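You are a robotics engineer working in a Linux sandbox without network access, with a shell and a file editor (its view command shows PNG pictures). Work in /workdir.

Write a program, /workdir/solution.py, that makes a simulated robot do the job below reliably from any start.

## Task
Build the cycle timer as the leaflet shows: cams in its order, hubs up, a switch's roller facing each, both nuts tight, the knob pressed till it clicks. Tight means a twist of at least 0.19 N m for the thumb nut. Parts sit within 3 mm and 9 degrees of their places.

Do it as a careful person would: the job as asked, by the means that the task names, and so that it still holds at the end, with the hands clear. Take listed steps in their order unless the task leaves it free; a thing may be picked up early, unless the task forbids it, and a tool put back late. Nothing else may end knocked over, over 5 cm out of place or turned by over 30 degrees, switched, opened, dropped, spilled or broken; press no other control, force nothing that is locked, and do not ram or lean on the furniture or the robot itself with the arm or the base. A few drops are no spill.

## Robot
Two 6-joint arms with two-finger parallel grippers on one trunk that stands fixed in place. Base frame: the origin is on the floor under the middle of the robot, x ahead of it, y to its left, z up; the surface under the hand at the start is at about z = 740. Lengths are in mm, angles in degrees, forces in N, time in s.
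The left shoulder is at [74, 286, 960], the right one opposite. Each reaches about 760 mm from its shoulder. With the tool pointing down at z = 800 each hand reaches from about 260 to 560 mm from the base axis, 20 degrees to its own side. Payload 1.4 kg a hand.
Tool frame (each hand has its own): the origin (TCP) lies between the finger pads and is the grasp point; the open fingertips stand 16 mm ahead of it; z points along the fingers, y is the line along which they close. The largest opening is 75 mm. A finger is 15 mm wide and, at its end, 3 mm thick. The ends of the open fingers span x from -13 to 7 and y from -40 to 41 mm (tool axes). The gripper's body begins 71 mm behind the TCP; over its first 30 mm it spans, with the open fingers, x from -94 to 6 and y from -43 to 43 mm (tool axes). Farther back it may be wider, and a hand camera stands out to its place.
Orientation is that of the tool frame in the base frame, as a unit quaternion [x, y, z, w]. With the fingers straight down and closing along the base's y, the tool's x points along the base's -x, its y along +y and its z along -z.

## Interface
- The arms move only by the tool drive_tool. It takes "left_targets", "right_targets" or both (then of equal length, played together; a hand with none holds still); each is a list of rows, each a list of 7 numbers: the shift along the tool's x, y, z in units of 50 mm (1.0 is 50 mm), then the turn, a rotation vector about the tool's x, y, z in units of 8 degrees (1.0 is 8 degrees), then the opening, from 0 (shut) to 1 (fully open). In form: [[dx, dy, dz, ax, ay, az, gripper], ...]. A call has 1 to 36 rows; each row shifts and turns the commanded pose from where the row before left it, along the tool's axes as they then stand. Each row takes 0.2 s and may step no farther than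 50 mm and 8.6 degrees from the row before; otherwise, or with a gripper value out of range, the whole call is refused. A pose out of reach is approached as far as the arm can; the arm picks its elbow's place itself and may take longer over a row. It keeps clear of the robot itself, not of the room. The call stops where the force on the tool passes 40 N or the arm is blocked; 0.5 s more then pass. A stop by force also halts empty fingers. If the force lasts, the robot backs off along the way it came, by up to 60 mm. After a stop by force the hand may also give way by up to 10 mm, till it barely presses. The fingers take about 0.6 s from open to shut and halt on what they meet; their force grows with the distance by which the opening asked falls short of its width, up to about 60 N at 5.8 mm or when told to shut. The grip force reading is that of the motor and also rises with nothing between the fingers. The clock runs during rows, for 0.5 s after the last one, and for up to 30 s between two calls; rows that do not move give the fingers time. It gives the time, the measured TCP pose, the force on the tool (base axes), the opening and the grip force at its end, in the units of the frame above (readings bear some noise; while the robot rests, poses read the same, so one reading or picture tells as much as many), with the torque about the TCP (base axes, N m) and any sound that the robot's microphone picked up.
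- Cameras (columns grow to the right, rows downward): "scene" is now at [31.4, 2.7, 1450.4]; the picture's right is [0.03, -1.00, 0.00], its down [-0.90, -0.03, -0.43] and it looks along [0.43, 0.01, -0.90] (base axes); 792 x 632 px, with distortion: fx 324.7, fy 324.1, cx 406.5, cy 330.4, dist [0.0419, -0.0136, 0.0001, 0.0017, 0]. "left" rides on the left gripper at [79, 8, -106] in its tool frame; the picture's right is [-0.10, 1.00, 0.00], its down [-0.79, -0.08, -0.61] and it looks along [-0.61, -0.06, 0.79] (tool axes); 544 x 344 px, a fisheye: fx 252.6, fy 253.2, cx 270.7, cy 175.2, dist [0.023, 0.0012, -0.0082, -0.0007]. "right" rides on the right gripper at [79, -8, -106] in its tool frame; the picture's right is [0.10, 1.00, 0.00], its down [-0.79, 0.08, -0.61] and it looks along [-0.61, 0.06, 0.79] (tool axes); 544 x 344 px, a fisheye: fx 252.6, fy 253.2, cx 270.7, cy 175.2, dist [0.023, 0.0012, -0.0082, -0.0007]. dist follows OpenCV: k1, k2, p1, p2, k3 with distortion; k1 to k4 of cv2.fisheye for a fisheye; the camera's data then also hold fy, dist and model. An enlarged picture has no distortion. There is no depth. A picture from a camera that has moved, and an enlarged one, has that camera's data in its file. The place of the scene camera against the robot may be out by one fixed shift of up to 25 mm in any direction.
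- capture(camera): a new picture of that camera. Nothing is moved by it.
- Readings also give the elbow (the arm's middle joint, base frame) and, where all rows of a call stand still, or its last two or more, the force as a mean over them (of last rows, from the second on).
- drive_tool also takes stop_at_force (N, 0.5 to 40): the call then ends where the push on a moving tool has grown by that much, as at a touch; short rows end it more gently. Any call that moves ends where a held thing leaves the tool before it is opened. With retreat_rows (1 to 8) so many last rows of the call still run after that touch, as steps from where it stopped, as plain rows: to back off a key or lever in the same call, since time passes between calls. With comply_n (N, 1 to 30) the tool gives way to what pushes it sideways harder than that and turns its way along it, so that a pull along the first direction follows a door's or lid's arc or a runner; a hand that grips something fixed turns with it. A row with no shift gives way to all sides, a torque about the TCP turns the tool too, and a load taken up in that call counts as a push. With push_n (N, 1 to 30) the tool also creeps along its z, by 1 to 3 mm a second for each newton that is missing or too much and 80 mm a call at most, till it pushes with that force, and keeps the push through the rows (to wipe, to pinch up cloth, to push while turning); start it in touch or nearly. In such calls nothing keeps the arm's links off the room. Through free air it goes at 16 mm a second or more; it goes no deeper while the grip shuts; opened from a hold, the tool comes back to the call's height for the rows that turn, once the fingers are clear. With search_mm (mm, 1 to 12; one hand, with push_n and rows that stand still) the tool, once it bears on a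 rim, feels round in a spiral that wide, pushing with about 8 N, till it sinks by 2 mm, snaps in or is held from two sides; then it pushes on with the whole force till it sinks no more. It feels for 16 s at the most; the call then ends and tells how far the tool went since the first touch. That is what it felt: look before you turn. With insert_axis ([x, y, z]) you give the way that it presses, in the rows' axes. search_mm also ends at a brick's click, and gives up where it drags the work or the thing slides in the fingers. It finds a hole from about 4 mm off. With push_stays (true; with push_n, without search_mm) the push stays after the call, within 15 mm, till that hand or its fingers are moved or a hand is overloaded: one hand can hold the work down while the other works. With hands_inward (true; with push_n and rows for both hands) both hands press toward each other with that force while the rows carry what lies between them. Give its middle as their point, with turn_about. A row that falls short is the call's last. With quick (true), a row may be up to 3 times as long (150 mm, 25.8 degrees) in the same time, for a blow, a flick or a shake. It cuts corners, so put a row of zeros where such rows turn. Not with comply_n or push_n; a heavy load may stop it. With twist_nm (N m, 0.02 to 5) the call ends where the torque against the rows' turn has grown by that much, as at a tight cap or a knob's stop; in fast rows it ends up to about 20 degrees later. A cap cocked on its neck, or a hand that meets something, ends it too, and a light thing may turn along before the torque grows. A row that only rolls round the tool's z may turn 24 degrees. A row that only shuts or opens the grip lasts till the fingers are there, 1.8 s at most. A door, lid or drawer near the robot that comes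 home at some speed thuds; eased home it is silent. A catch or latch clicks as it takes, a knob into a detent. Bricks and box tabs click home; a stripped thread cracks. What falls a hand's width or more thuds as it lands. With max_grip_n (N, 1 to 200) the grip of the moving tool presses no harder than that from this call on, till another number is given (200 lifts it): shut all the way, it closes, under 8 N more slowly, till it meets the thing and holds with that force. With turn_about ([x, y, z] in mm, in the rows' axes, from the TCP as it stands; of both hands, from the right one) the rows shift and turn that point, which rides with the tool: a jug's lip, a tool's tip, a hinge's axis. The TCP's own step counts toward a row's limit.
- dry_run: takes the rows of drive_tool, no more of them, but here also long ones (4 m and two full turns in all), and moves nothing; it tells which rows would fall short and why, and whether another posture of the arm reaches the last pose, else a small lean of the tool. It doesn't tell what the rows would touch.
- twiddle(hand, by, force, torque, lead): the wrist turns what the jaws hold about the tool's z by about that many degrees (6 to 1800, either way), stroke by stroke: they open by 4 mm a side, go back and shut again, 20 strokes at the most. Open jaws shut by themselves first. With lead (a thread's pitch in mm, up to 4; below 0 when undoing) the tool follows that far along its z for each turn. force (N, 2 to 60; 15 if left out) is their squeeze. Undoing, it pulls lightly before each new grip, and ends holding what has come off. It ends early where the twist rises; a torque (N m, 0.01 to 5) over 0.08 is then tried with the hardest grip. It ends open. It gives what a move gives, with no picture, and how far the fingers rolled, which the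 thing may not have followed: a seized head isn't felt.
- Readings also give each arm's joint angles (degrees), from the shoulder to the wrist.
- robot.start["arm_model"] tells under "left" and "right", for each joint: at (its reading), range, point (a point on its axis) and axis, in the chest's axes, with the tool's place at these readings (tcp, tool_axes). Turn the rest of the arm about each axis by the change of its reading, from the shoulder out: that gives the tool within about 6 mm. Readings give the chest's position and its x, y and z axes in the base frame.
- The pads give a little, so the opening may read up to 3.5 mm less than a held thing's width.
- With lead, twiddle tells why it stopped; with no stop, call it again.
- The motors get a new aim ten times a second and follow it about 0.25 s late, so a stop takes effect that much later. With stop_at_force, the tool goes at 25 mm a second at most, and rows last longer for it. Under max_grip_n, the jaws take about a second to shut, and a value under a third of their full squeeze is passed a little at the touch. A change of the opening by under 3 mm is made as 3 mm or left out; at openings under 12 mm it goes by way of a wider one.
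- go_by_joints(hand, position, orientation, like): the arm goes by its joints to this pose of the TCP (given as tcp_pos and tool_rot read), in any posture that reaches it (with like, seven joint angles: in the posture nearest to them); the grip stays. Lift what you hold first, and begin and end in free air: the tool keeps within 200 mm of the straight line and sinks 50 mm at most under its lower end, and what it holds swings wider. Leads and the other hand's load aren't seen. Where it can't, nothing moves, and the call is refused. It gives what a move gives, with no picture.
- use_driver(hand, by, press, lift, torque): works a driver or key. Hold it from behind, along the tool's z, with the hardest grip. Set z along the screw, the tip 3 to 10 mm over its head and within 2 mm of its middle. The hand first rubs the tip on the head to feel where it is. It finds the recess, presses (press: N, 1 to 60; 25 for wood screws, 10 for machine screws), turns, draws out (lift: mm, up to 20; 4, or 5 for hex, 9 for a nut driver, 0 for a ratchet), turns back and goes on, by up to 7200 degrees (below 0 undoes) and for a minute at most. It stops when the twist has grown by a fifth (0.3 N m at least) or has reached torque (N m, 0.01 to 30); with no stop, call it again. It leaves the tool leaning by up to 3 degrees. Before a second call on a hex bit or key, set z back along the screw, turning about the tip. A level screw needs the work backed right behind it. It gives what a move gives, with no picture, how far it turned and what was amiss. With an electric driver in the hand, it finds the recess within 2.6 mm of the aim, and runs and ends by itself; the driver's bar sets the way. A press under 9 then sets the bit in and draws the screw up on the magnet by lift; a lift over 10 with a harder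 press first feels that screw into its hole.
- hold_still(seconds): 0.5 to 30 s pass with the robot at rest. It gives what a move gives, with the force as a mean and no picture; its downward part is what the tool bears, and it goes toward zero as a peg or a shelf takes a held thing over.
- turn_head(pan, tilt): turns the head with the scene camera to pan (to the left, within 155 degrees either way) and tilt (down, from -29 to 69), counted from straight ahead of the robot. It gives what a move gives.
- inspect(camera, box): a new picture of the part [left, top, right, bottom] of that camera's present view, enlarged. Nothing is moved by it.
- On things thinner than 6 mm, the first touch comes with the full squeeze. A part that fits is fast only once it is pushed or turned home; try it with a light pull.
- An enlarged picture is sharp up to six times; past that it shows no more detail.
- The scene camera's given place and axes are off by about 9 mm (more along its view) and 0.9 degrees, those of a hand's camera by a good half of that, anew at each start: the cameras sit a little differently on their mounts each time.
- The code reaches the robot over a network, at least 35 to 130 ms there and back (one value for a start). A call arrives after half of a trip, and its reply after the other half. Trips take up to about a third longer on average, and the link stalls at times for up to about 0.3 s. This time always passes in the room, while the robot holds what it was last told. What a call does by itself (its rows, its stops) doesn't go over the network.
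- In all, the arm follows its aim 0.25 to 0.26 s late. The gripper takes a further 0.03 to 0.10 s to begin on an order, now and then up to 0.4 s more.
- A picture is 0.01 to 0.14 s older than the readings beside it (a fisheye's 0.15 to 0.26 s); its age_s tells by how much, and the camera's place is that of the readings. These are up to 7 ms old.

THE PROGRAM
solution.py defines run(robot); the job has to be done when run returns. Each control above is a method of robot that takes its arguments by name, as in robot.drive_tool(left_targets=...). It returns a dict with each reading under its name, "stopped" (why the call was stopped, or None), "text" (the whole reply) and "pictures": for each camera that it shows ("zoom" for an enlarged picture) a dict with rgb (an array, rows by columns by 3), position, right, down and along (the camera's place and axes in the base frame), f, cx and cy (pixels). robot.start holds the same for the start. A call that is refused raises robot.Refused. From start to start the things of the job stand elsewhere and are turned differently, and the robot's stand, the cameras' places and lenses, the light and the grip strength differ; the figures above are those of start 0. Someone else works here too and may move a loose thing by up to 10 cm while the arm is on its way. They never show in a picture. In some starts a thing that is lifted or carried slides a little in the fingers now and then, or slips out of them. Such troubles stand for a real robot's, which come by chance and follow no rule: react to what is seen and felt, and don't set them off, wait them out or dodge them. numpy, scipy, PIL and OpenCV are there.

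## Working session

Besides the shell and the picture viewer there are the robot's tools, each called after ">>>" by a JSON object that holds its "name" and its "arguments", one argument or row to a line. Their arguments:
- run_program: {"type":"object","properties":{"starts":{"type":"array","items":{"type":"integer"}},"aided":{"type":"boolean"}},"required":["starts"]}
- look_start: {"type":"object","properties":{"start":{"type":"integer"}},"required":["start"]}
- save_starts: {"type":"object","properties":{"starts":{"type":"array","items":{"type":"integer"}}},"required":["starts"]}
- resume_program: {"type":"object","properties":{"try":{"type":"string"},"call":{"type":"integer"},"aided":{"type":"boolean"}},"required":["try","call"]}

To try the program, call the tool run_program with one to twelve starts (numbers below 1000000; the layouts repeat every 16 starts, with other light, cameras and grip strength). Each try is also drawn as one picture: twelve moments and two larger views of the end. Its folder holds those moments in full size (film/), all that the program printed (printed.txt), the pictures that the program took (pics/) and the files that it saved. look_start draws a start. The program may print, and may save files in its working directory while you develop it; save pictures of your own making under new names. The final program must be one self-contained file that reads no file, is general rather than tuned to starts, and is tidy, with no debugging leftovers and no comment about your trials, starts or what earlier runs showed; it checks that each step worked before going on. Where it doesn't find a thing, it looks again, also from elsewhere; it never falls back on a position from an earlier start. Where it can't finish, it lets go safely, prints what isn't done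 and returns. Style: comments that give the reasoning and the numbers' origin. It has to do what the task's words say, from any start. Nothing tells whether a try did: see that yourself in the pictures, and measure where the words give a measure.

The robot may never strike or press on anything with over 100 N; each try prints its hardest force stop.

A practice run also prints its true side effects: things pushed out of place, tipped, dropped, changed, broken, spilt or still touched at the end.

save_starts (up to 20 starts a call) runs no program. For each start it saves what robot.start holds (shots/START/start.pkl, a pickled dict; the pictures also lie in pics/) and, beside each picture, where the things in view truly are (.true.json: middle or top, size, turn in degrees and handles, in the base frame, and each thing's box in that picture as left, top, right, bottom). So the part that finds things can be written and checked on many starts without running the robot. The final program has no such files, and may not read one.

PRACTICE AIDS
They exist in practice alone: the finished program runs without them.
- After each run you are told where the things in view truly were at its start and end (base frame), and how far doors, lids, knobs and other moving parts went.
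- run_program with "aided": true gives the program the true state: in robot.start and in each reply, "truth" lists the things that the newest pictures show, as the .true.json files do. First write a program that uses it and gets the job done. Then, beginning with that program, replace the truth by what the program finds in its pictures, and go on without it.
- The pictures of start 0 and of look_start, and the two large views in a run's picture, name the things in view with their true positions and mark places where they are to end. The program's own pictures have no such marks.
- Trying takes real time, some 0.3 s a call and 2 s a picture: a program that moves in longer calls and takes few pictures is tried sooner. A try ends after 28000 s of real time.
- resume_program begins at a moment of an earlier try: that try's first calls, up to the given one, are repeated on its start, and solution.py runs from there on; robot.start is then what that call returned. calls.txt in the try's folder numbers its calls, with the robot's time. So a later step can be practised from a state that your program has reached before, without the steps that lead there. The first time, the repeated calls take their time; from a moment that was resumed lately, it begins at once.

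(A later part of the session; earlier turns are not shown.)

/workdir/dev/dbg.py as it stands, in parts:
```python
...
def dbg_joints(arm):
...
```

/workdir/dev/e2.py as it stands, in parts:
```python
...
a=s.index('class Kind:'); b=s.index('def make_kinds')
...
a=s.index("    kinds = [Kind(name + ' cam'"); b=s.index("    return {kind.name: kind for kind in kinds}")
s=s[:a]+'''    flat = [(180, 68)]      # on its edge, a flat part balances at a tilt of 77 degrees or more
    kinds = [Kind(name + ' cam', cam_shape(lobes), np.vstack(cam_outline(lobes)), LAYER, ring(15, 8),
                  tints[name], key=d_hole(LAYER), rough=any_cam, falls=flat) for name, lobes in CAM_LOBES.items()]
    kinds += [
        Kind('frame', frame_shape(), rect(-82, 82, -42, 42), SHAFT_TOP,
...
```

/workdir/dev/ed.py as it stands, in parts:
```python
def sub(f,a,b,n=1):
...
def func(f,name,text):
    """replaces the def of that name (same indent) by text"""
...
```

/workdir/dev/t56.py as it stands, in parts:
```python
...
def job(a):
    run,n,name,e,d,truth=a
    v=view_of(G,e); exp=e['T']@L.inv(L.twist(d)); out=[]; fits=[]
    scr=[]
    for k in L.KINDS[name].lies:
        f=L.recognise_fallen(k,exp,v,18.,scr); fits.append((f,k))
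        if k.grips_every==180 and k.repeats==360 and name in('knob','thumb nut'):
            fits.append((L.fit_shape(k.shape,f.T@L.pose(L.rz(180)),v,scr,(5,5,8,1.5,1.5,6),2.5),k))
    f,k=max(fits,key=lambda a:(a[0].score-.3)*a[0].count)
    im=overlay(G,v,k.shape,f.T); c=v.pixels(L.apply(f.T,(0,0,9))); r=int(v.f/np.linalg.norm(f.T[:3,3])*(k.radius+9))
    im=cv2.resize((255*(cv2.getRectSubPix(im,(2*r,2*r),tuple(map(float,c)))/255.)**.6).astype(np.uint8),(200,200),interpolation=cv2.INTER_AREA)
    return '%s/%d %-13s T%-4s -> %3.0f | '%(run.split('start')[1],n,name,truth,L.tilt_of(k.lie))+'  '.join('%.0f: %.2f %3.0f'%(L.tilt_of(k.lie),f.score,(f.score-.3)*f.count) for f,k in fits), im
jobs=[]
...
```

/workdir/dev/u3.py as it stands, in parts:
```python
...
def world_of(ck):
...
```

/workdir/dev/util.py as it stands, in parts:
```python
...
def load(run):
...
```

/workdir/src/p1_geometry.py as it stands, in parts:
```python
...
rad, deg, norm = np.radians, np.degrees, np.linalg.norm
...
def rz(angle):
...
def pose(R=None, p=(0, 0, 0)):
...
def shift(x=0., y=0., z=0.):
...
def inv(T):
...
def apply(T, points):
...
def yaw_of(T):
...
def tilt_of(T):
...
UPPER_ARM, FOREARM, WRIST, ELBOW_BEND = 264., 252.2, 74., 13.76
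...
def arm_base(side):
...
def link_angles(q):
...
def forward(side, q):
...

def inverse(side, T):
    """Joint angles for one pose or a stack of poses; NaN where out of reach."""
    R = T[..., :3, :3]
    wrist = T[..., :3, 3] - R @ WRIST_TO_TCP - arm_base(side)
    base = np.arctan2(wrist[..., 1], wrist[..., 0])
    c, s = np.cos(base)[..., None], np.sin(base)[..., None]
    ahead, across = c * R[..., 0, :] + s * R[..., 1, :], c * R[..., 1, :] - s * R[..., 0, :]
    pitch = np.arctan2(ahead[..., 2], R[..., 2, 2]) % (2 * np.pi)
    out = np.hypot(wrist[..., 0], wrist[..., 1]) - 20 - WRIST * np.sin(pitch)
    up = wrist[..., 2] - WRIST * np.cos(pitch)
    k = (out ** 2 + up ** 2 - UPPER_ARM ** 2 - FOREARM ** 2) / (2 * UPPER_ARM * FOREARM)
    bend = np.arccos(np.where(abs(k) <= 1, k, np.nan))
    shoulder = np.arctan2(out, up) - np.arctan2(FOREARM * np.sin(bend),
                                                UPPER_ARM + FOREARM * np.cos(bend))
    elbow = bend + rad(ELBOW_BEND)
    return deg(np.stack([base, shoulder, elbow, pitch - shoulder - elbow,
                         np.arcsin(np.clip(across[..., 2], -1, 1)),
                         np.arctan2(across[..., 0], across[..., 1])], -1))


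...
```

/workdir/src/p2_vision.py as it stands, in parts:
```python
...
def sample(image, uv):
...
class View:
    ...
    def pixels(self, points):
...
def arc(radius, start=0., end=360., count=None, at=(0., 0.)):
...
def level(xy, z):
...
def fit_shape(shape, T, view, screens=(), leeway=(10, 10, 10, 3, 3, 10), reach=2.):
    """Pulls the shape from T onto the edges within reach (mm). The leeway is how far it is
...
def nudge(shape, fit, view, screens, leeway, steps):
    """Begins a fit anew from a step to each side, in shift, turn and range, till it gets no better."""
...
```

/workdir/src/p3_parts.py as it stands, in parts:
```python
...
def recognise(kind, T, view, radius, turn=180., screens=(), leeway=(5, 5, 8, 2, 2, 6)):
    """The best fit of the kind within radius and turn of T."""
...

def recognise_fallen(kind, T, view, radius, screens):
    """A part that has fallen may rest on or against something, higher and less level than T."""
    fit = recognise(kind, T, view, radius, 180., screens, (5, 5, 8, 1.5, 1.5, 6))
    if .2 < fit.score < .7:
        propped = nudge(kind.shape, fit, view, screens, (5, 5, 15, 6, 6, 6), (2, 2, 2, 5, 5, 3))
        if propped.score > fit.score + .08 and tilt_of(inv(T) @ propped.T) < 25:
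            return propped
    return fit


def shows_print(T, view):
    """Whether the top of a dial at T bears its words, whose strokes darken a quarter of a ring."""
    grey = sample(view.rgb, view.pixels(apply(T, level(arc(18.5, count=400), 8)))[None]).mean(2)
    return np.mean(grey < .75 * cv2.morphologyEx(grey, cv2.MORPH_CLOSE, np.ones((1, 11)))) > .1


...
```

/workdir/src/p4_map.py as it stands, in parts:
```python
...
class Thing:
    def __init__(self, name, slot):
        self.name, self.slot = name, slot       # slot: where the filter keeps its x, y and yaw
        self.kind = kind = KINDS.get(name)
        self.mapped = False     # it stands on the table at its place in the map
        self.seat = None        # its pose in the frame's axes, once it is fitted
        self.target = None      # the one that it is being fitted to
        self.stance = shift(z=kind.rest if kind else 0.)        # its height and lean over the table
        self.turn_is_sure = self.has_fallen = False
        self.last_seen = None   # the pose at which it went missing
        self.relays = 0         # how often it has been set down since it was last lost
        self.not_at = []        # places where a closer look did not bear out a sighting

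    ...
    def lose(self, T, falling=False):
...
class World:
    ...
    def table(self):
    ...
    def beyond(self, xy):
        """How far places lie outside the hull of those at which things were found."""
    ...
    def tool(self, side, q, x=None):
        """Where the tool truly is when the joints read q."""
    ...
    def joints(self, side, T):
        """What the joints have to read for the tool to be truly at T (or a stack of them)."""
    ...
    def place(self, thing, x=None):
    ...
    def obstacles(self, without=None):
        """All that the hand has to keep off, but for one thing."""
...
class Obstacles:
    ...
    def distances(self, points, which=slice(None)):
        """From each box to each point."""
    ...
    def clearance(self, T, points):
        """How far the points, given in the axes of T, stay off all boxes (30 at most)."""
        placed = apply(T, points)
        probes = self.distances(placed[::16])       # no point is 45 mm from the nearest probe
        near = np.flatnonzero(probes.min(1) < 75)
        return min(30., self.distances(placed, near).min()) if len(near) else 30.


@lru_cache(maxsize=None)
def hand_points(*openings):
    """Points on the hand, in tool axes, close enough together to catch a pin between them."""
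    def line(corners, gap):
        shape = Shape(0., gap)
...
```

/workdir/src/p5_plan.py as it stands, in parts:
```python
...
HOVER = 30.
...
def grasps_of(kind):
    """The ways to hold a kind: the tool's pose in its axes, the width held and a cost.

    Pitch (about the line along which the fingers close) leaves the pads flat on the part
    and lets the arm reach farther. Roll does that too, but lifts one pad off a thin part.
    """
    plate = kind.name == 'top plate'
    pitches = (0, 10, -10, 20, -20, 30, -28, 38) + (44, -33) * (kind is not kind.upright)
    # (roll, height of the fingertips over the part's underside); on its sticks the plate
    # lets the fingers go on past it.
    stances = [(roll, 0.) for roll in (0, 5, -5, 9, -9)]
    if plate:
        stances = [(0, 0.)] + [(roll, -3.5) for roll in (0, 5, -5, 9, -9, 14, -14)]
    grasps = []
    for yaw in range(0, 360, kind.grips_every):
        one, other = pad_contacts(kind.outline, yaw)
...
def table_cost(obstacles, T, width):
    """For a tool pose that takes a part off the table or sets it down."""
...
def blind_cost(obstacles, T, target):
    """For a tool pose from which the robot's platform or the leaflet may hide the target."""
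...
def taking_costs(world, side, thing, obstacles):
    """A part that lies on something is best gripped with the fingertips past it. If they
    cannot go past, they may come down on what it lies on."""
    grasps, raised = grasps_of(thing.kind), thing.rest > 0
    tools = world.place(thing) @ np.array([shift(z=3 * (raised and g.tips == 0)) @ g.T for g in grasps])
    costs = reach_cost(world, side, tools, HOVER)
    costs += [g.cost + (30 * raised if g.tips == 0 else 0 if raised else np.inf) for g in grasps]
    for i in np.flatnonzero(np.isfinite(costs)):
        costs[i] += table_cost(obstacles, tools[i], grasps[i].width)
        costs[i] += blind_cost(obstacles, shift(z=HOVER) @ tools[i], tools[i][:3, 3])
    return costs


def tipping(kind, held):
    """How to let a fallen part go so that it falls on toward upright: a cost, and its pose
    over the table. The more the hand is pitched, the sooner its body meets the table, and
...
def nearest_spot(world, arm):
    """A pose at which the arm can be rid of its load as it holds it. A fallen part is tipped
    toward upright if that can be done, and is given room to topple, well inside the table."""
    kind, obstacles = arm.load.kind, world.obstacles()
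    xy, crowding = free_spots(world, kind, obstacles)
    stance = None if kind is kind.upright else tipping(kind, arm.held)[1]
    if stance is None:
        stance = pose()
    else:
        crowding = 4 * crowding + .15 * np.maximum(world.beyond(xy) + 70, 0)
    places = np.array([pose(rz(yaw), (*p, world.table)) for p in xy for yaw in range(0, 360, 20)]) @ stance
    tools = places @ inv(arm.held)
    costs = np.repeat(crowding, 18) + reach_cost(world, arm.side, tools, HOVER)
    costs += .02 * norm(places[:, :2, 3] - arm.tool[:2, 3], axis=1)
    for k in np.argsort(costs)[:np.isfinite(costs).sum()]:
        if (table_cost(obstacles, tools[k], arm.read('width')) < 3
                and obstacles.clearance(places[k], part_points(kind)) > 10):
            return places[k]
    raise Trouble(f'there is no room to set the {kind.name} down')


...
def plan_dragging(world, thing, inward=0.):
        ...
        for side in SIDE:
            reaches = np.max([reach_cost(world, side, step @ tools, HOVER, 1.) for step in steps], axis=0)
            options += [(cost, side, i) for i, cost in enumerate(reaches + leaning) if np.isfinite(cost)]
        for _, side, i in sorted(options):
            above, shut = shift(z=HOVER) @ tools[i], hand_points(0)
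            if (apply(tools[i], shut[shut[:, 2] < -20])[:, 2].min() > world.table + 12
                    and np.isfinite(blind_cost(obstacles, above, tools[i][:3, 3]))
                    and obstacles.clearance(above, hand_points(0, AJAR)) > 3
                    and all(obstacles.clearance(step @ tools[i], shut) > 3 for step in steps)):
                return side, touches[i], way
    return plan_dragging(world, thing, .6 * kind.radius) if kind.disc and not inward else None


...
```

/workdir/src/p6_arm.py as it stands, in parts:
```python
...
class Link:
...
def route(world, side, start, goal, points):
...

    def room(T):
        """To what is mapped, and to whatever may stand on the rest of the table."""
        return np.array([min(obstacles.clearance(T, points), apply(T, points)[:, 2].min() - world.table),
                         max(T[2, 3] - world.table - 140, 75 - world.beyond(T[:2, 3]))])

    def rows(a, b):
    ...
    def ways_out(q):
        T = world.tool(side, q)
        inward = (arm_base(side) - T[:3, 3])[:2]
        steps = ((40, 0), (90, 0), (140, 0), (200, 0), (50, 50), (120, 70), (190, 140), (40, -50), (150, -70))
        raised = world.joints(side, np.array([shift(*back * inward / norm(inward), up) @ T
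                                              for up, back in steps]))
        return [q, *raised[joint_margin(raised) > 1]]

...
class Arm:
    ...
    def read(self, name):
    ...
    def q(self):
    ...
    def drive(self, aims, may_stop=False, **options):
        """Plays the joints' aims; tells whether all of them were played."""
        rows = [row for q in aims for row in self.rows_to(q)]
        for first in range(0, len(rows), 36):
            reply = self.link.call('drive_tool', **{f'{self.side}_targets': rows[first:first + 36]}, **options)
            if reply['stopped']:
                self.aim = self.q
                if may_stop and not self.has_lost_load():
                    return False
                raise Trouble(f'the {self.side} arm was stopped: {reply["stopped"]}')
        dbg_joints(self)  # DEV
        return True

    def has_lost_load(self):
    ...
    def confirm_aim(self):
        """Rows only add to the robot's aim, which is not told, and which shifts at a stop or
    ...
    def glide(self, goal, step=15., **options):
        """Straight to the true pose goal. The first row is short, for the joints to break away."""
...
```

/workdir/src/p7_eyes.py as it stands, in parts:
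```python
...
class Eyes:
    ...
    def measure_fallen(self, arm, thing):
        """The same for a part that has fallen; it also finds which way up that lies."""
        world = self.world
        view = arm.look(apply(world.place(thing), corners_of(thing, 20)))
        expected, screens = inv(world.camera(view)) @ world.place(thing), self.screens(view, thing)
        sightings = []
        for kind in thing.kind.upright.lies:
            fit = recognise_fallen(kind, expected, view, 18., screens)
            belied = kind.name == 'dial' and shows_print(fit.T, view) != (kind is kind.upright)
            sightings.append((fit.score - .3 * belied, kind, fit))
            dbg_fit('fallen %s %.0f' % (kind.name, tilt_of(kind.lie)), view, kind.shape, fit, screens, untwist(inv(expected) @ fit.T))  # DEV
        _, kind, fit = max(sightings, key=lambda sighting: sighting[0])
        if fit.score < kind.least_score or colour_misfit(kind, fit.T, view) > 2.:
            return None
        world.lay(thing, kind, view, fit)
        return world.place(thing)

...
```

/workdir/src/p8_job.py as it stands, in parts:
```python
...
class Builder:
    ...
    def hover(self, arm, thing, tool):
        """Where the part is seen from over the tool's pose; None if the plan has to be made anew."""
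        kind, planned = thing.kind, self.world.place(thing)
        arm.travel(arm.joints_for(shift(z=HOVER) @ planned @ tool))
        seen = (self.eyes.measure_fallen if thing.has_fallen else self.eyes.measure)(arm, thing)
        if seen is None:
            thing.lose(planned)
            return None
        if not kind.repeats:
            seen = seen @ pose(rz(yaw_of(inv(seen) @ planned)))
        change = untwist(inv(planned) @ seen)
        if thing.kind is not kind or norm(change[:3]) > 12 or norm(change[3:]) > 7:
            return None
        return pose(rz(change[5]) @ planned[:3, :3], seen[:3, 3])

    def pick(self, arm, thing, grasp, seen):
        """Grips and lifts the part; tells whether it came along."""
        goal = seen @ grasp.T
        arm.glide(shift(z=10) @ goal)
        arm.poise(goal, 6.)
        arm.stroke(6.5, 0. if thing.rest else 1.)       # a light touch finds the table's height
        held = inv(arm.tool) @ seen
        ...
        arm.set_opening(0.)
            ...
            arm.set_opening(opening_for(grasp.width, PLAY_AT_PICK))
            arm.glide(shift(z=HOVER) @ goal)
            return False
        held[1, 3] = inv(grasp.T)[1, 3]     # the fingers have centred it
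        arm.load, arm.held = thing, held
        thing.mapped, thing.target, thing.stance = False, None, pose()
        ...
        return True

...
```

View /workdir/pics/a.png

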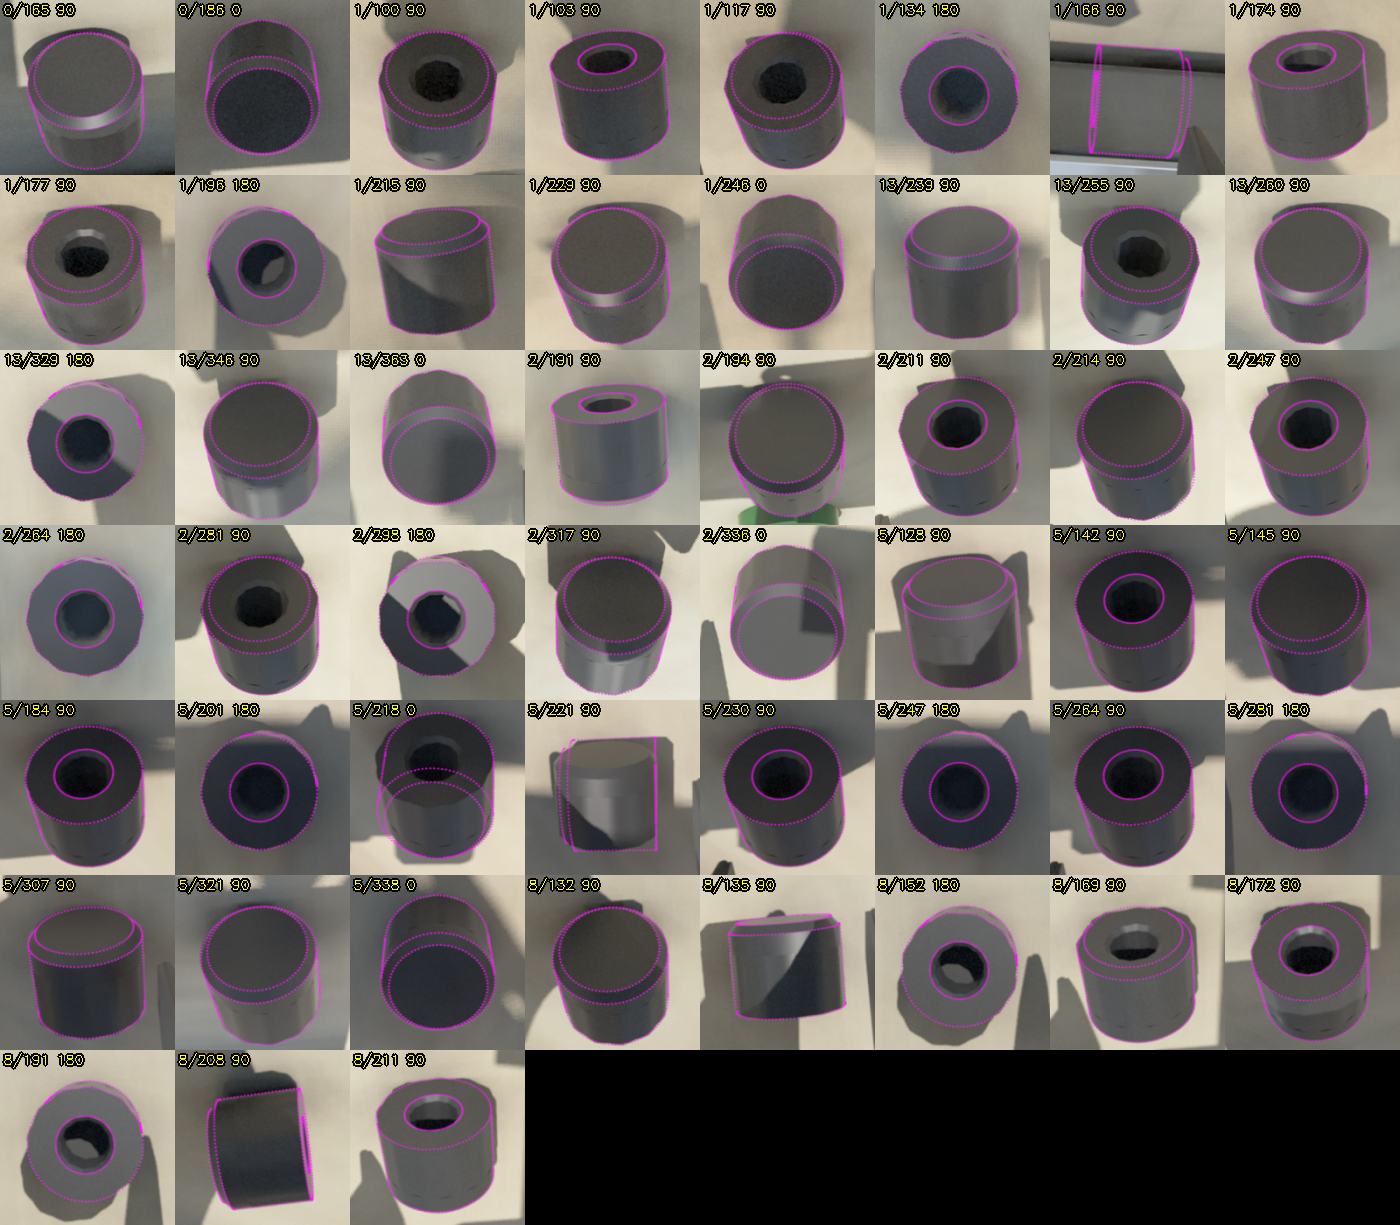

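```bash
cd /workdir/dev; python3 - <<'E'
from ed import *
func(3,'shows_print','''
def face_belies(kind, T, view):
    """Whether the side that the dial or the knob shows is not the one that it should at T.
    Their outlines hardly tell: only the dial's top bears words, whose strokes darken a quarter
    of a ring, and only the knob's underside has a dark bore in its middle."""
    T = T @ kind.lie

    def grey(radii, count):
        rings = np.vstack([level(arc(radius, count=count), kind.upright.height) for radius in radii])
        return sample(view.rgb, view.pixels(apply(T, rings))[None]).mean(2) + 3
    shows_top = inv(T)[2, 3] - kind.upright.height > .15 * norm(T[:3, 3])
    if kind.name == 'dial':
        T = T @ inv(kind.lie)
        ring = grey([18.5], 400)
        return shows_top != (np.mean(ring < .75 * cv2.morphologyEx(ring, cv2.MORPH_CLOSE, np.ones((1, 11)))) > .1)
    return kind.name == 'knob' and shows_top and (np.percentile(grey([1, 2.5, 4], 16), 20)
                                                  < .8 * np.percentile(grey([8.5], 48), 10))
''')
s=open('t56.py').read()
s=s.replace("(a[0].score-.3)*a[0].count)","(a[0].score-.3-.3*L.face_belies(a[1],a[0].T,v))*a[0].count)").replace("'%.0f: %.2f %3.0f'%(L.tilt_of(k.lie),f.score,(f.score-.3)*f.count)","'%.0f: %.2f %3.0f%s'%(L.tilt_of(k.lie),f.score,(f.score-.3)*f.count,'B' if L.face_belies(k,f.T,v) else ' ')")
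open('t56.py','w').write(s)
E
python3 t56.py 026 'knob' | grep B | cut -c1-110 | awk '{printf "%s ", $1}'; cp ../pics/a.png ../pics/b.png; echo; python3 t56.py 026 'nut|cam|dial|switch|wheel|spacer'
```

```text
1/100 1/117 1/134 1/177 1/196 13/255 13/329 2/211 2/247 2/264 2/281 2/298 5/142 5/184 5/201 5/230 5/247 5/264 5/281 8/152 8/172 8/191 
0/109 blue cam      T180  -> 180 | 0: 0.50  61   180: 0.72  96 
0/128 blue cam      T0    ->   0 | 0: 0.69 126   180: 0.55  59 
1/277 dial          T?    -> 180 | 0: 0.92 157B  180: 0.91 156 
1/280 dial          T?    -> 180 | 0: 0.83 139B  180: 0.69 101 
1/297 dial          T0    ->   0 | 0: 0.89 151   180: 0.86 143B
4/46 dial          T?    -> 180 | 0: 0.84 140B  180: 0.62  83 
4/49 dial          T?    -> 180 | 0: 0.85 145B  180: 0.73 113 
4/69 dial          T0    ->   0 | 0: 0.92 159   180: 0.88 149B
8/247 dial          T180  -> 180 | 0: 0.91 157B  180: 0.86 145 
8/250 dial          T180  -> 180 | 0: 0.80 131B  180: 0.66  96 
8/267 dial          T0    ->   0 | 0: 0.87 147   180: 0.80 128B
9/197 dial          T180  -> 180 | 0: 0.93 162B  180: 0.92 158 
9/200 dial          T180  -> 180 | 0: 0.83 138B  180: 0.72 112 
9/226 dial          T0    ->   0 | 0: 0.92 159   180: 0.88 150B
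10/298 ratchet wheel T?    -> 180 | 0: 0.70 143   180: 0.77 168 
10/315 ratchet wheel T0    ->   0 | 0: 0.81 181   180: 0.66 127 
10/318 ratchet wheel T0    ->   0 | 0: 0.82 179   180: 0.54  82 
13/87 ratchet wheel T?    ->   0 | 0: 0.26 -15   180: 0.25 -16 
13/95 ratchet wheel T?    -> 180 | 0: 0.51  74   180: 0.75 157 
13/100 ratchet wheel T?    -> 180 | 0: 0.20 -36   180: 0.25 -18 
5/77 ratchet wheel T?    -> 180 | 0: 0.49  66   180: 0.70 137 
5/80 ratchet wheel T?    -> 180 | 0: 0.66 128   180: 0.73 154 
5/97 ratchet wheel T0    ->   0 | 0: 0.71 141   180: 0.45  51 
7/46 ratchet wheel T180  -> 180 | 0: 0.52  75   180: 0.78 163 
7/49 ratchet wheel T180  -> 180 | 0: 0.67 129   180: 0.76 164 
7/66 ratchet wheel T0    ->   0 | 0: 0.82 180   180: 0.51  72 
1/52 red cam       T?    -> 180 | 0: 0.46  54   180: 0.71 103 
1/69 red cam       T0    ->   0 | 0: 0.75 153   180: 0.67  96 
8/61 red cam       T180  -> 180 | 0: 0.22 -27   180: 0.36  15 
8/64 red cam       T180  -> 180 | 0: 0.22 -27   180: 0.62  81 
8/101 red cam       T0    ->   0 | 0: 0.74 145   180: 0.65  88 
0/64 spacer        T0    ->   0 | 0: 0.76  81   90: 0.31   1 
2/63 spacer        T0    ->   0 | 0: 0.76  81   90: 0.30   1 
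6/46 spacer        T0    ->   0 | 0: 0.82  92   90: 0.44  25 
13/208 switch        T?    ->   0 | 0: 0.67 100   180: 0.59  74 
6/176 switch        T?    ->   0 | 0: 0.75 118   180: 0.56  65 
10/46 thumb nut     T?    ->  52 | 0: 0.15 -32   52: 0.83 136   52: 0.19 -24   90: 0.15 -46   90: 0.09 -54   180: 0.20 -32 
10/60 thumb nut     T?    ->  52 | 0: 0.19 -27   52: 0.65 106   52: 0.21 -19   90: 0.22 -17   90: 0.19 -37   180: 0.14 -50 
10/77 thumb nut     T?    -> 180 | 0: 0.64  56   52: 0.22 -19   52: 0.20 -24   90: 0.14 -45   90: 0.17 -35   180: 0.66 112 
10/80 thumb nut     T?    -> 180 | 0: 0.20 -21   52: 0.27  -7   52: 0.12 -45   90: 0.23 -13   90: 0.20 -19   180: 0.68 125 
3/228 thumb nut     T54   ->  52 | 0: 0.21 -20   52: 0.69  81   52: 0.13 -48   90: 0.22 -20   90: 0.21 -27   180: 0.22 -25 
3/245 thumb nut     T0    ->   0 | 0: 0.72  88   52: 0.39  19   52: 0.12 -46   90: 0.20 -26   90: 0.10 -60   180: 0.18 -39 
4/174 thumb nut     T?    ->  90 | 0: 0.15 -35   52: 0.38  15   52: 0.24 -20   90: 0.65 114   90: 0.62  68   180: 0.15 -47 
4/191 thumb nut     T?    -> 180 | 0: 0.56  54   52: 0.37  14   52: 0.16 -36   90: 0.17 -39   90: 0.19 -28   180: 0.66 116 
4/194 thumb nut     T?    -> 180 | 0: 0.57  52   52: 0.26  -9   52: 0.24 -14   90: 0.14 -43   90: 0.10 -61   180: 0.66 112 
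4/219 thumb nut     T?    -> 180 | 0: 0.57  57   52: 0.29  -2   52: 0.16 -35   90: 0.22 -19   90: 0.16 -42   180: 0.66 116 
4/222 thumb nut     T?    -> 180 | 0: 0.56  51   52: 0.25 -11   52: 0.20 -23   90: 0.17 -40   90: 0.18 -32   180: 0.65  98 
6/92 thumb nut     T90   ->  90 | 0: 0.18 -29   52: 0.37  12   52: 0.16 -43   90: 0.68 120   90: 0.56  55   180: 0.16 -43 
6/109 thumb nut     T180  -> 180 | 0: 0.62  51   52: 0.34   9   52: 0.17 -32   90: 0.16 -25   90: 0.18 -24   180: 0.73 114 
6/112 thumb nut     T180  -> 180 | 0: 0.59  61   52: 0.26  -9   52: 0.13 -44   90: 0.17 -41   90: 0.16 -34   180: 0.65 113 
6/135 thumb nut     T?    -> 180 | 0: 0.56  55   52: 0.36  12   52: 0.14 -42   90: 0.19 -27   90: 0.14 -49   180: 0.65 113 
6/138 thumb nut     T?    -> 180 | 0: 0.61  48   52: 0.26  -9   52: 0.23 -18   90: 0.14 -41   90: 0.15 -40   180: 0.69 107 
7/170 thumb nut     T?    -> 180 | 0: 0.57  45   52: 0.28  -4   52: 0.22 -19   90: 0.58  72   90: 0.50  57   180: 0.69 120 
7/187 thumb nut     T0    ->   0 | 0: 0.74  92   52: 0.45  32   52: 0.16 -36   90: 0.54  62   90: 0.44  41   180: 0.16 -45 
9/61 thumb nut     T90   ->  90 | 0: 0.24 -15   52: 0.39  19   52: 0.18 -38   90: 0.68 123   90: 0.59  62   180: 0.19 -33 
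9/80 thumb nut     T?    -> 180 | 0: 0.65  57   52: 0.26 -10   52: 0.25 -12   90: 0.56  67   90: 0.43  37   180: 0.64  96 
9/85 thumb nut     T?    -> 180 | 0: 0.52  46   52: 0.50  39   52: 0.17 -40   90: 0.22 -25   90: 0.19 -29   180: 0.66 117 
9/142 thumb nut     T?    -> 180 | 0: 0.58  47   52: 0.22 -19   52: 0.18 -29   90: 0.56  67   90: 0.44  38   180: 0.69 107 
9/147 thumb nut     T?    -> 180 | 0: 0.50  41   52: 0.50  34   52: 0.18 -38   90: 0.19 -28   90: 0.13 -33   180: 0.66 118 
2/94 white cam     T?    -> 180 | 0: 0.08 -75   180: 0.09 -52 
2/109 white cam     T180  -> 180 | 0: 0.23 -23   180: 0.64  82 
2/126 white cam     T180  -> 180 | 0: 0.38  27   180: 0.63  82 
2/143 white cam     T?    -> 180 | 0: 0.22 -29   180: 0.62  78 
2/160 white cam     T0    ->   0 | 0: 0.71 134   180: 0.54  60 
3/276 white cam     T180  -> 180 | 0: 0.28  -5   180: 0.70  98 
3/293 white cam     T0    ->   0 | 0: 0.77 157   180: 0.46  40 
4/115 white cam     T180  -> 180 | 0: 0.40  32   180: 0.67  91 
4/134 white cam     T0    ->   0 | 0: 0.54  76   180: 0.32   6 
5/46 white cam     T0    ->   0 | 0: 0.71 138   180: 0.50  52 
7/116 white cam     T180  -> 180 | 0: 0.27 -10   180: 0.70 104 
7/135 white cam     T0    ->   0 | 0: 0.75 149   180: 0.41  29 
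9/257 white cam     T180  -> 180 | 0: 0.30   0   180: 0.70  98 
9/274 white cam     T0    ->   0 | 0: 0.79 170   180: 0.44  35 
```

View /workdir/pics/b.png

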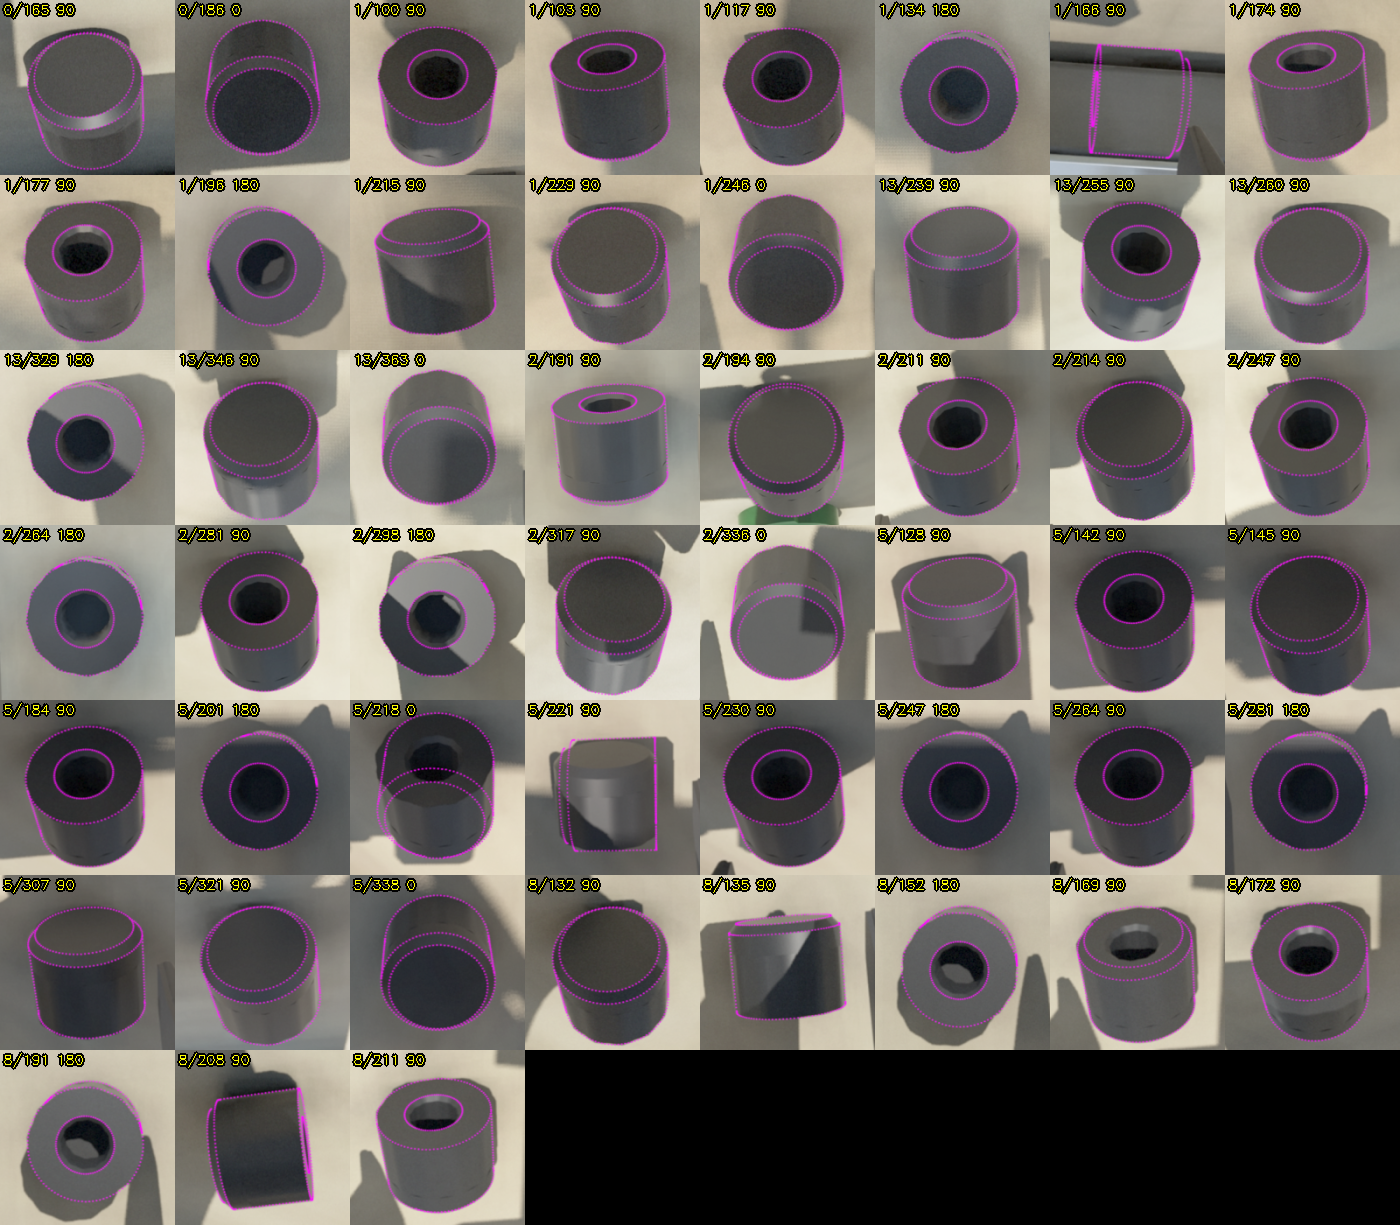

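```bash
cd /workdir/dev; python3 - <<'E'
from ed import *
func(3,'face_belies','')
func(3,'recognise_fallen','''
def face_belies(kind, T, view):
    """Whether the dial or the knob shows another side than it would at T. Their outlines
    hardly tell; but only the dial's top bears words, whose strokes darken a quarter of a
    ring, and only the knob's underside has a dark bore in its middle."""
    def grey(T, radii, count):
        rings = np.vstack([level(arc(radius, count=count), kind.upright.height) for radius in radii])
        return sample(view.rgb, view.pixels(apply(T, rings))[None]).mean(2) + 3
    top = T @ kind.lie
    shows_top = inv(top)[2, 3] - kind.upright.height > .15 * norm(T[:3, 3])
    if kind.name == 'dial':
        ring = grey(T, [18.5], 400)
        paper = cv2.morphologyEx(ring, cv2.MORPH_CLOSE, np.ones((1, 11)))
        return shows_top != (np.mean(ring < .75 * paper) > .1)
    middle, ring = (np.percentile(grey(top, radii, 32), 10) for radii in ([1, 2.5, 4], [8.5]))
    return kind.name == 'knob' and shows_top and middle < .8 * ring


def evidence(kind, fit, view):
    """What speaks for one way that a part may lie. Unlike the score it grows with the edges
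    explained; some three in ten are found by chance."""
    return (fit.score - .3 - .3 * face_belies(kind, fit.T, view)) * fit.count


def recognise_fallen(kind, T, view, radius, screens):
    """A part that has fallen may rest on or against something, higher and less level than T."""
    leeway = (5, 5, 8, 1.5, 1.5, 6)
    fit = recognise(kind, T, view, radius, 180., screens, leeway)
    if .2 < fit.score < .7:
        propped = nudge(kind.shape, fit, view, screens, (5, 5, 15, 6, 6, 6), (2, 2, 2, 5, 5, 3))
        if propped.score > fit.score + .08 and tilt_of(inv(T) @ propped.T) < 25:
            fit = propped
    if kind.repeats and not kind.upright.repeats:       # a round part on its side: which end is which?
        turned = fit_shape(kind.shape, fit.T @ pose(rz(180)), view, screens, leeway, 2.5)
        fit = max(fit, turned, key=lambda fit: evidence(kind, fit, view))
    return fit
''')
sub(7, """            belied = kind.name == 'dial' and shows_print(fit.T, view) != (kind is kind.upright)
            sightings.append((fit.score - .3 * belied, kind, fit))
""", """            sightings.append((evidence(kind, fit, view), kind, fit))
""")
sub(5, "pitches = (0, 10, -10, 20, -20, 30, -28, 38) + (44, -33) * (kind is not kind.upright)",
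       "pitches = (0, 10, -10, 20, -20, 30, 38, -28 if kind is kind.upright else 44)")
sub(5, """        costs[i] += blind_cost(obstacles, shift(z=HOVER) @ tools[i], tools[i][:3, 3])
    return costs
""", """        costs[i] += blind_cost(obstacles, shift(z=HOVER) @ tools[i], tools[i][:3, 3])
    for failed in thing.failed_grasps:      # those within 30 mm and 30 degrees of it count as alike
        costs += 12 * ((norm((tools - failed)[:, :3, 3], axis=1) < 30)
                       & (norm((tools - failed)[:, :3, :3], axis=(1, 2)) < .73))
    return costs
""")
sub(4, """        self.not_at = []        # places""", """        self.failed_grasps = []     # the tool's poses at which it was not seen, or not got hold of
        self.not_at = []        # places""")
sub(8, """        if seen is None:
            thing.lose(planned)
""", """        if seen is None:
            thing.lose(planned)
            thing.failed_grasps.append(planned @ tool)
""")
sub(8, """            arm.glide(shift(z=HOVER) @ goal)
            return False
""", """            arm.glide(shift(z=HOVER) @ goal)
            thing.failed_grasps.append(goal)
            return False
""")
# forearm
sub(1, '''def inverse(side, T):''', '''def forearm(side, q):
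    """Points on the axis of the forearm's lower half and of the link from there to the wrist."""
    a = link_angles(q)
    links = np.array([[1, .6, 0], [1, .8, 0], [1, 1, 0], [1, 1, .5], [1, 1, 1]]) * (UPPER_ARM, FOREARM, WRIST)
    return arm_base(side) + np.c_[20 + links @ np.sin(a), np.zeros(5), links @ np.cos(a)] @ rz(q[0]).T


def inverse(side, T):''')
sub(4, '''        return min(30., self.distances(placed, near).min()) if len(near) else 30.
''', '''        return min(30., self.distances(placed, near).min()) if len(near) else 30.

    def arm_clearance(self, side, q):
        """The same for the forearm, 50 mm in radius, which comes low when the hand leans far."""
        points = forearm(side, q)
        return min(self.distances(points).min(), points[:, 2].min() - self.table) - 50
''')
sub(5, """        if (table_cost(obstacles, tools[k], arm.read('width')) < 3
""", """        if (obstacles.arm_clearance(arm.side, world.joints(arm.side, tools[k])) > 12
                and table_cost(obstacles, tools[k], arm.read('width')) < 3
""")
sub(5, """                    and all(obstacles.clearance(step @ tools[i], shut) > 3 for step in steps)):
""", """                    and all(min(obstacles.arm_clearance(side, world.joints(side, step @ tools[i])),
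                                obstacles.clearance(step @ tools[i], shut)) > 3 for step in steps)):
""")
sub(6, '''    def room(T):
        """To what is mapped, and to whatever may stand on the rest of the table."""
        return np.array([min(obstacles.clearance(T, points), apply(T, points)[:, 2].min() - world.table),
                         max(T[2, 3] - world.table - 140, 75 - world.beyond(T[:2, 3]))])
''', '''    def room(q):
        """The hand's and the forearm's to what is mapped, the hand's to whatever may stand on
        the rest of the table; and where the hand is."""
        T = world.tool(side, q)
        return np.array([min(obstacles.clearance(T, points), apply(T, points)[:, 2].min() - world.table),
                         obstacles.arm_clearance(side, q),
                         max(T[2, 3] - world.table - 140, 75 - world.beyond(T[:2, 3]))]), T[:3, 3]
''')
sub(6, """            T = world.tool(side, q)
            berth = np.minimum(*(had - 2 + .25 * norm(T[:3, 3] - at) for had, at in ends))
            worst = max(worst, *(np.minimum(berth, 25) - room(T)))
        return worst
    ends = [(room(T), T[:3, 3]) for T in (world.tool(side, q) for q in (start, goal))]
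""", """            has, here = room(q)
            berth = np.minimum(*(had - 2 + .25 * norm(here - there) for had, there in ends))
            worst = max(worst, *(np.minimum(berth, 25) - has))
        return worst
    ends = room(start), room(goal)
""")
sub(6, """        dbg_joints(self)  # DEV
        return True
""", """            if 'short by' in reply['text'] and first + 36 >= len(rows):
                self.confirm_aim()
        dbg_joints(self)  # DEV
        return True
""")
E
cat > t57.py <<'E'
from u3 import *
w=world_of('026_start0/ck00.pkl'); o=w.obstacles()
print('blocked', o.arm_clearance('right',np.array([43.,66,80,53,73,74])))
for run in sorted(glob.glob('/workdir/runs/02[46]*')):
    w=world_of(os.path.basename(run)+'/ck00.pkl'); o=w.obstacles(); j=np.load(run+'/joints.npy')
    c=np.array([o.arm_clearance('left' if r[1]>0 else 'right', r[2:8]) for r in j]); k=np.argsort(c)[:3]
    print(run[-11:], c[k], j[k,0])
E
python3 t57.py
```

```text
blocked 8.880432326735608
024_start48 [ 5.75  6.24 23.12] [835. 836. 834.]
024_start50 [25.96 26.05 32.81] [200. 199. 198.]
024_start51 [59.37 61.21 61.41] [84. 57. 83.]
024_start53 [50.54 51.02 51.87] [312. 313. 314.]
024_start54 [48.9  49.08 50.37] [164. 165. 163.]
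024_start55 [37.85 38.88 43.52] [320. 319. 318.]
024_start56 [57.69 58.13 60.21] [311. 312. 150.]
024_start57 [44.75 45.06 47.69] [671. 670. 503.]
024_start58 [50.6  51.71 52.91] [359. 358. 357.]
024_start61 [39.52 39.86 43.93] [377. 378. 376.]
024_start62 [50.97 51.34 54.28] [153. 154. 152.]
024_start63 [43.88 44.25 49.09] [172. 173. 171.]
/026_start0 [15.6  15.97 17.27] [ 98. 101.  96.]
/026_start1 [18.29 19.05 21.3 ] [187. 186. 144.]
026_start10 [36.5  37.23 37.45] [291. 290. 308.]
026_start13 [24.49 26.13 31.65] [50. 51. 74.]
/026_start2 [43.14 44.25 44.42] [ 87.  86. 136.]
/026_start3 [33.2  33.53 38.35] [220. 221. 285.]
/026_start4 [23.35 23.41 26.26] [87. 86. 85.]
/026_start5 [34.38 35.66 39.25] [ 39.  38. 121.]
/026_start6 [46.9  46.96 55.8 ] [169. 168.  39.]
/026_start7 [20.12 21.89 27.28] [58. 59. 57.]
/026_start8 [-10.84 -10.79  -7.81] [89. 90. 91.]
/026_start9 [33.2  33.34 38.39] [33. 32. 31.]
```

```bash
cd /workdir/dev; cat > t57.py <<'E'
from u3 import *
for run,ns in (('026_start0',range(95,102)),('026_start8',range(88,92)),('024_start48',[835])):
    w=world_of(run+'/ck00.pkl'); o=w.obstacles(); j=np.load('/workdir/runs/'+run+'/joints.npy'); print(run, w.place(w.frame)[:3,3], L.yaw_of(w.place(w.frame)))
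    for r in j:
        if r[0] in ns:
            side='left' if r[1]>0 else 'right'; P=L.forearm(side,r[2:8]); d=o.distances(P); b,p=np.unravel_index(d.argmin(),d.shape)
            H=L.apply(L.forward(side,r[2:8]),L.hand_points(40)); dh=o.distances(H); bh,ph=np.unravel_index(dh.argmin(),dh.shape)
            print(r[0], r[2:8].round(), 'lag', r[8:14], 'F', r[14:17], 'box',b,'pt',p,P[p].round(),d.min().round(), 'hand', bh, L.hand_points(40)[ph].round(), dh.min().round())
E
python3 t57.py; grep STOPPED ../runs/026_start0/dbg.txt | cut -c1-500; cat > x8.py <<'E'
def run(robot):
    r = robot.inspect(camera='scene', box=[300, 180, 620, 440])
    cv2.imwrite('a.jpg', r['pictures']['zoom']['rgb'][:, :, ::-1]); print(r['right_joint angles'] if 'right_joint angles' in r else '')
E
cd ..; python3 build.py extra=x8.py
```

```text
026_start0 [446.64  16.68 769.56] 130.9714257230543
96.0 [43. 59. 80. 54. 73. 74.] lag [-0.23  2.4   1.33  2.05  0.7   0.7 ] F [-0.1  1.1  2.6] box 9 pt 4 [379.  -6. 875.] 67.0 hand 3 [ -68.   42. -200.] 20.0
98.0 [43. 60. 80. 54. 73. 74.] lag [-0.02  0.02 -0.03  0.07 -0.   -0.06] F [-0.5 -0.7 -0.3] box 9 pt 4 [379.  -4. 875.] 66.0 hand 3 [ -68.   42. -200.] 19.0
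101.0 [43. 59. 80. 53. 73. 75.] lag [-0.01  0.02 -0.04  0.05 -0.   -0.03] F [ 1.1 -0.1  0.1] box 9 pt 4 [379.  -4. 874.] 66.0 hand 3 [ -68.   42. -200.] 19.0
026_start8 [407.47 171.51 767.39] -95.91486767250419
88.0 [-34.  66.  72.  78. -62. -51.] lag [ 0.28  0.65 -0.36  0.42 -0.65 -0.59] F [-4.6  1.4  1.6] box 8 pt 4 [410.  61. 862.] 44.0 hand 8 [ -63.   33. -160.] 16.0
89.0 [-35.  71.  71.  75. -62. -51.] lag [-0.03  1.02 -0.64 -0.21 -0.51 -0.09] F [-1.9  0.6  1.1] box 7 pt 4 [409.  60. 832.] 39.0 hand 19 [-89.  43. -53.] 0.0
90.0 [-34.  71.  71.  75. -62. -51.] lag [-0.06  1.01 -0.62  0.04 -0.49 -0.14] F [-1.7  0.8  1.2] box 7 pt 4 [409.  60. 832.] 39.0 hand 19 [-89.  43. -53.] 1.0
91.0 [-34.  66.  74.  77. -62. -51.] lag [ 0.05 -0.84 -0.48  1.22 -0.34  0.14] F [ 1.5 -0.5 -1.9] box 8 pt 4 [407.  62. 861.] 42.0 hand 8 [ -63.   33. -160.] 17.0
024_start48 [449.46  22.93 770.24] 132.0333234405311
835.0 [-68.  50.  95.  30.  27. 100.] lag [-0.01  1.3  -0.42 -0.9  -0.06 -0.08] F [-0.7  1.1  2.7] box 0 pt 4 [216. -89. 887.] 56.0 hand 0 [ -82.    0. -160.] 20.0
  97  192.3 STOPPED drive_tool stopped in row 7 (right hand): the arm was blocked (forearm on something outside); the commanded pose is now the measured one | time: 192.3 left_tcp_pos: [39.8, 514.6, 1037.2] left_tool_rot: [0.735, -0.672, -0.068, -0.061] left_force: [0.2, 1.2, 1.3] left_ft_torque: [-0.02, 0.0, 0.0] left_width: 75.1 left_grasp_force: 0.0 left_joint angles: [-95.2, -10.8, 0.0, 100.3, 80.0, 90.1, 0.0] left_elbow: [63.0, 271.0, 1219.1] right_t
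  99  194.6 STOPPED drive_tool stopped in row 4 (right hand): the arm was blocked (forearm on something outside); the commanded pose is now the measured one | time: 194.6 left_tcp_pos: [40.2, 514.6, 1037.0] left_tool_rot: [0.735, -0.672, -0.068, -0.061] left_force: [0.2, -0.3, -0.2] left_ft_torque: [0.04, 0.01, 0.03] left_width: 75.1 left_grasp_force: 0.0 left_joint angles: [-95.2, -10.8, 0.0, 100.3, 80.0, 90.1, 0.0] left_elbow: [63.0, 271.0, 1219.1] righ
2740 lines
```

>>> {"name": "resume_program", "arguments": {
  "try": "026_start0",
  "call": 97,
  "aided": true
}}

```text
start 0: the program ran to its end; ended at 192 s after 1 calls; force stops 0; side effects: timer cam is still touched; picture: runs/027_start0/film.png
truly, at the start (base frame, mm): timer frame middle [448.0, 14.0, 799.0], turned 131.0 degrees; ratchet wheel middle [318.0, 16.0, 744.0], turned -158.0 degrees; switch spacer middle [571.0, -214.0, 744.0], turned 139.0 degrees; blue cam middle [278.0, 90.0, 745.0], turned -17.0 degrees; micro switch middle [483.0, -384.0, 745.0], turned 2.0 degrees; green cam middle [467.0, 185.0, 745.0], turned 134.0 degrees; micro switch middle [648.0, -400.0, 745.0], turned -89.0 degrees; yellow cam middle [196.0, 8.0, 745.0], turned -48.0 degrees; micro switch middle [483.0, -217.0, 745.0], turned -71.0 degrees; red cam middle [363.0, 112.0, 745.0], turned 26.0 degrees; micro switch middle [451.0, -298.0, 745.0], turned 66.0 degrees; white cam middle [366.0, 253.0, 745.0], turned 134.0 degrees; micro switch middle [614.0, -288.0, 745.0], turned 174.0 degrees; top plate middle [635.0, -162.0, 753.0], turned -63.0 degrees; cycle dial middle [195.0, 238.0, 744.0], turned -60.0 degrees; thumb nut middle [579.0, -22.0, 748.0], turned 22.0 degrees
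truly, at the end (base frame, mm): timer frame middle [448.0, 14.0, 799.0], turned 131.0 degrees; ratchet wheel middle [318.0, 16.0, 744.0], turned -158.0 degrees; switch spacer middle [427.0, -139.0, 744.0], turned 78.0 degrees; blue cam middle [238.0, 122.0, 858.0], turned -124.0 degrees; micro switch middle [483.0, -384.0, 745.0], turned 2.0 degrees; green cam middle [467.0, 185.0, 745.0], turned 134.0 degrees; micro switch middle [648.0, -400.0, 745.0], turned -89.0 degrees; yellow cam middle [196.0, 8.0, 745.0], turned -48.0 degrees; micro switch middle [483.0, -217.0, 745.0], turned -71.0 degrees; red cam middle [363.0, 112.0, 745.0], turned 26.0 degrees; micro switch middle [451.0, -298.0, 745.0], turned 66.0 degrees; white cam middle [366.0, 253.0, 745.0], turned 134.0 degrees; micro switch middle [614.0, -288.0, 745.0], turned 174.0 degrees; cycle dial middle [195.0, 238.0, 744.0], turned -60.0 degrees; thumb nut middle [579.0, -22.0, 748.0], turned 22.0 degrees; thumb nut middle [532.0, 134.0, 748.0], turned -132.0 degrees
```

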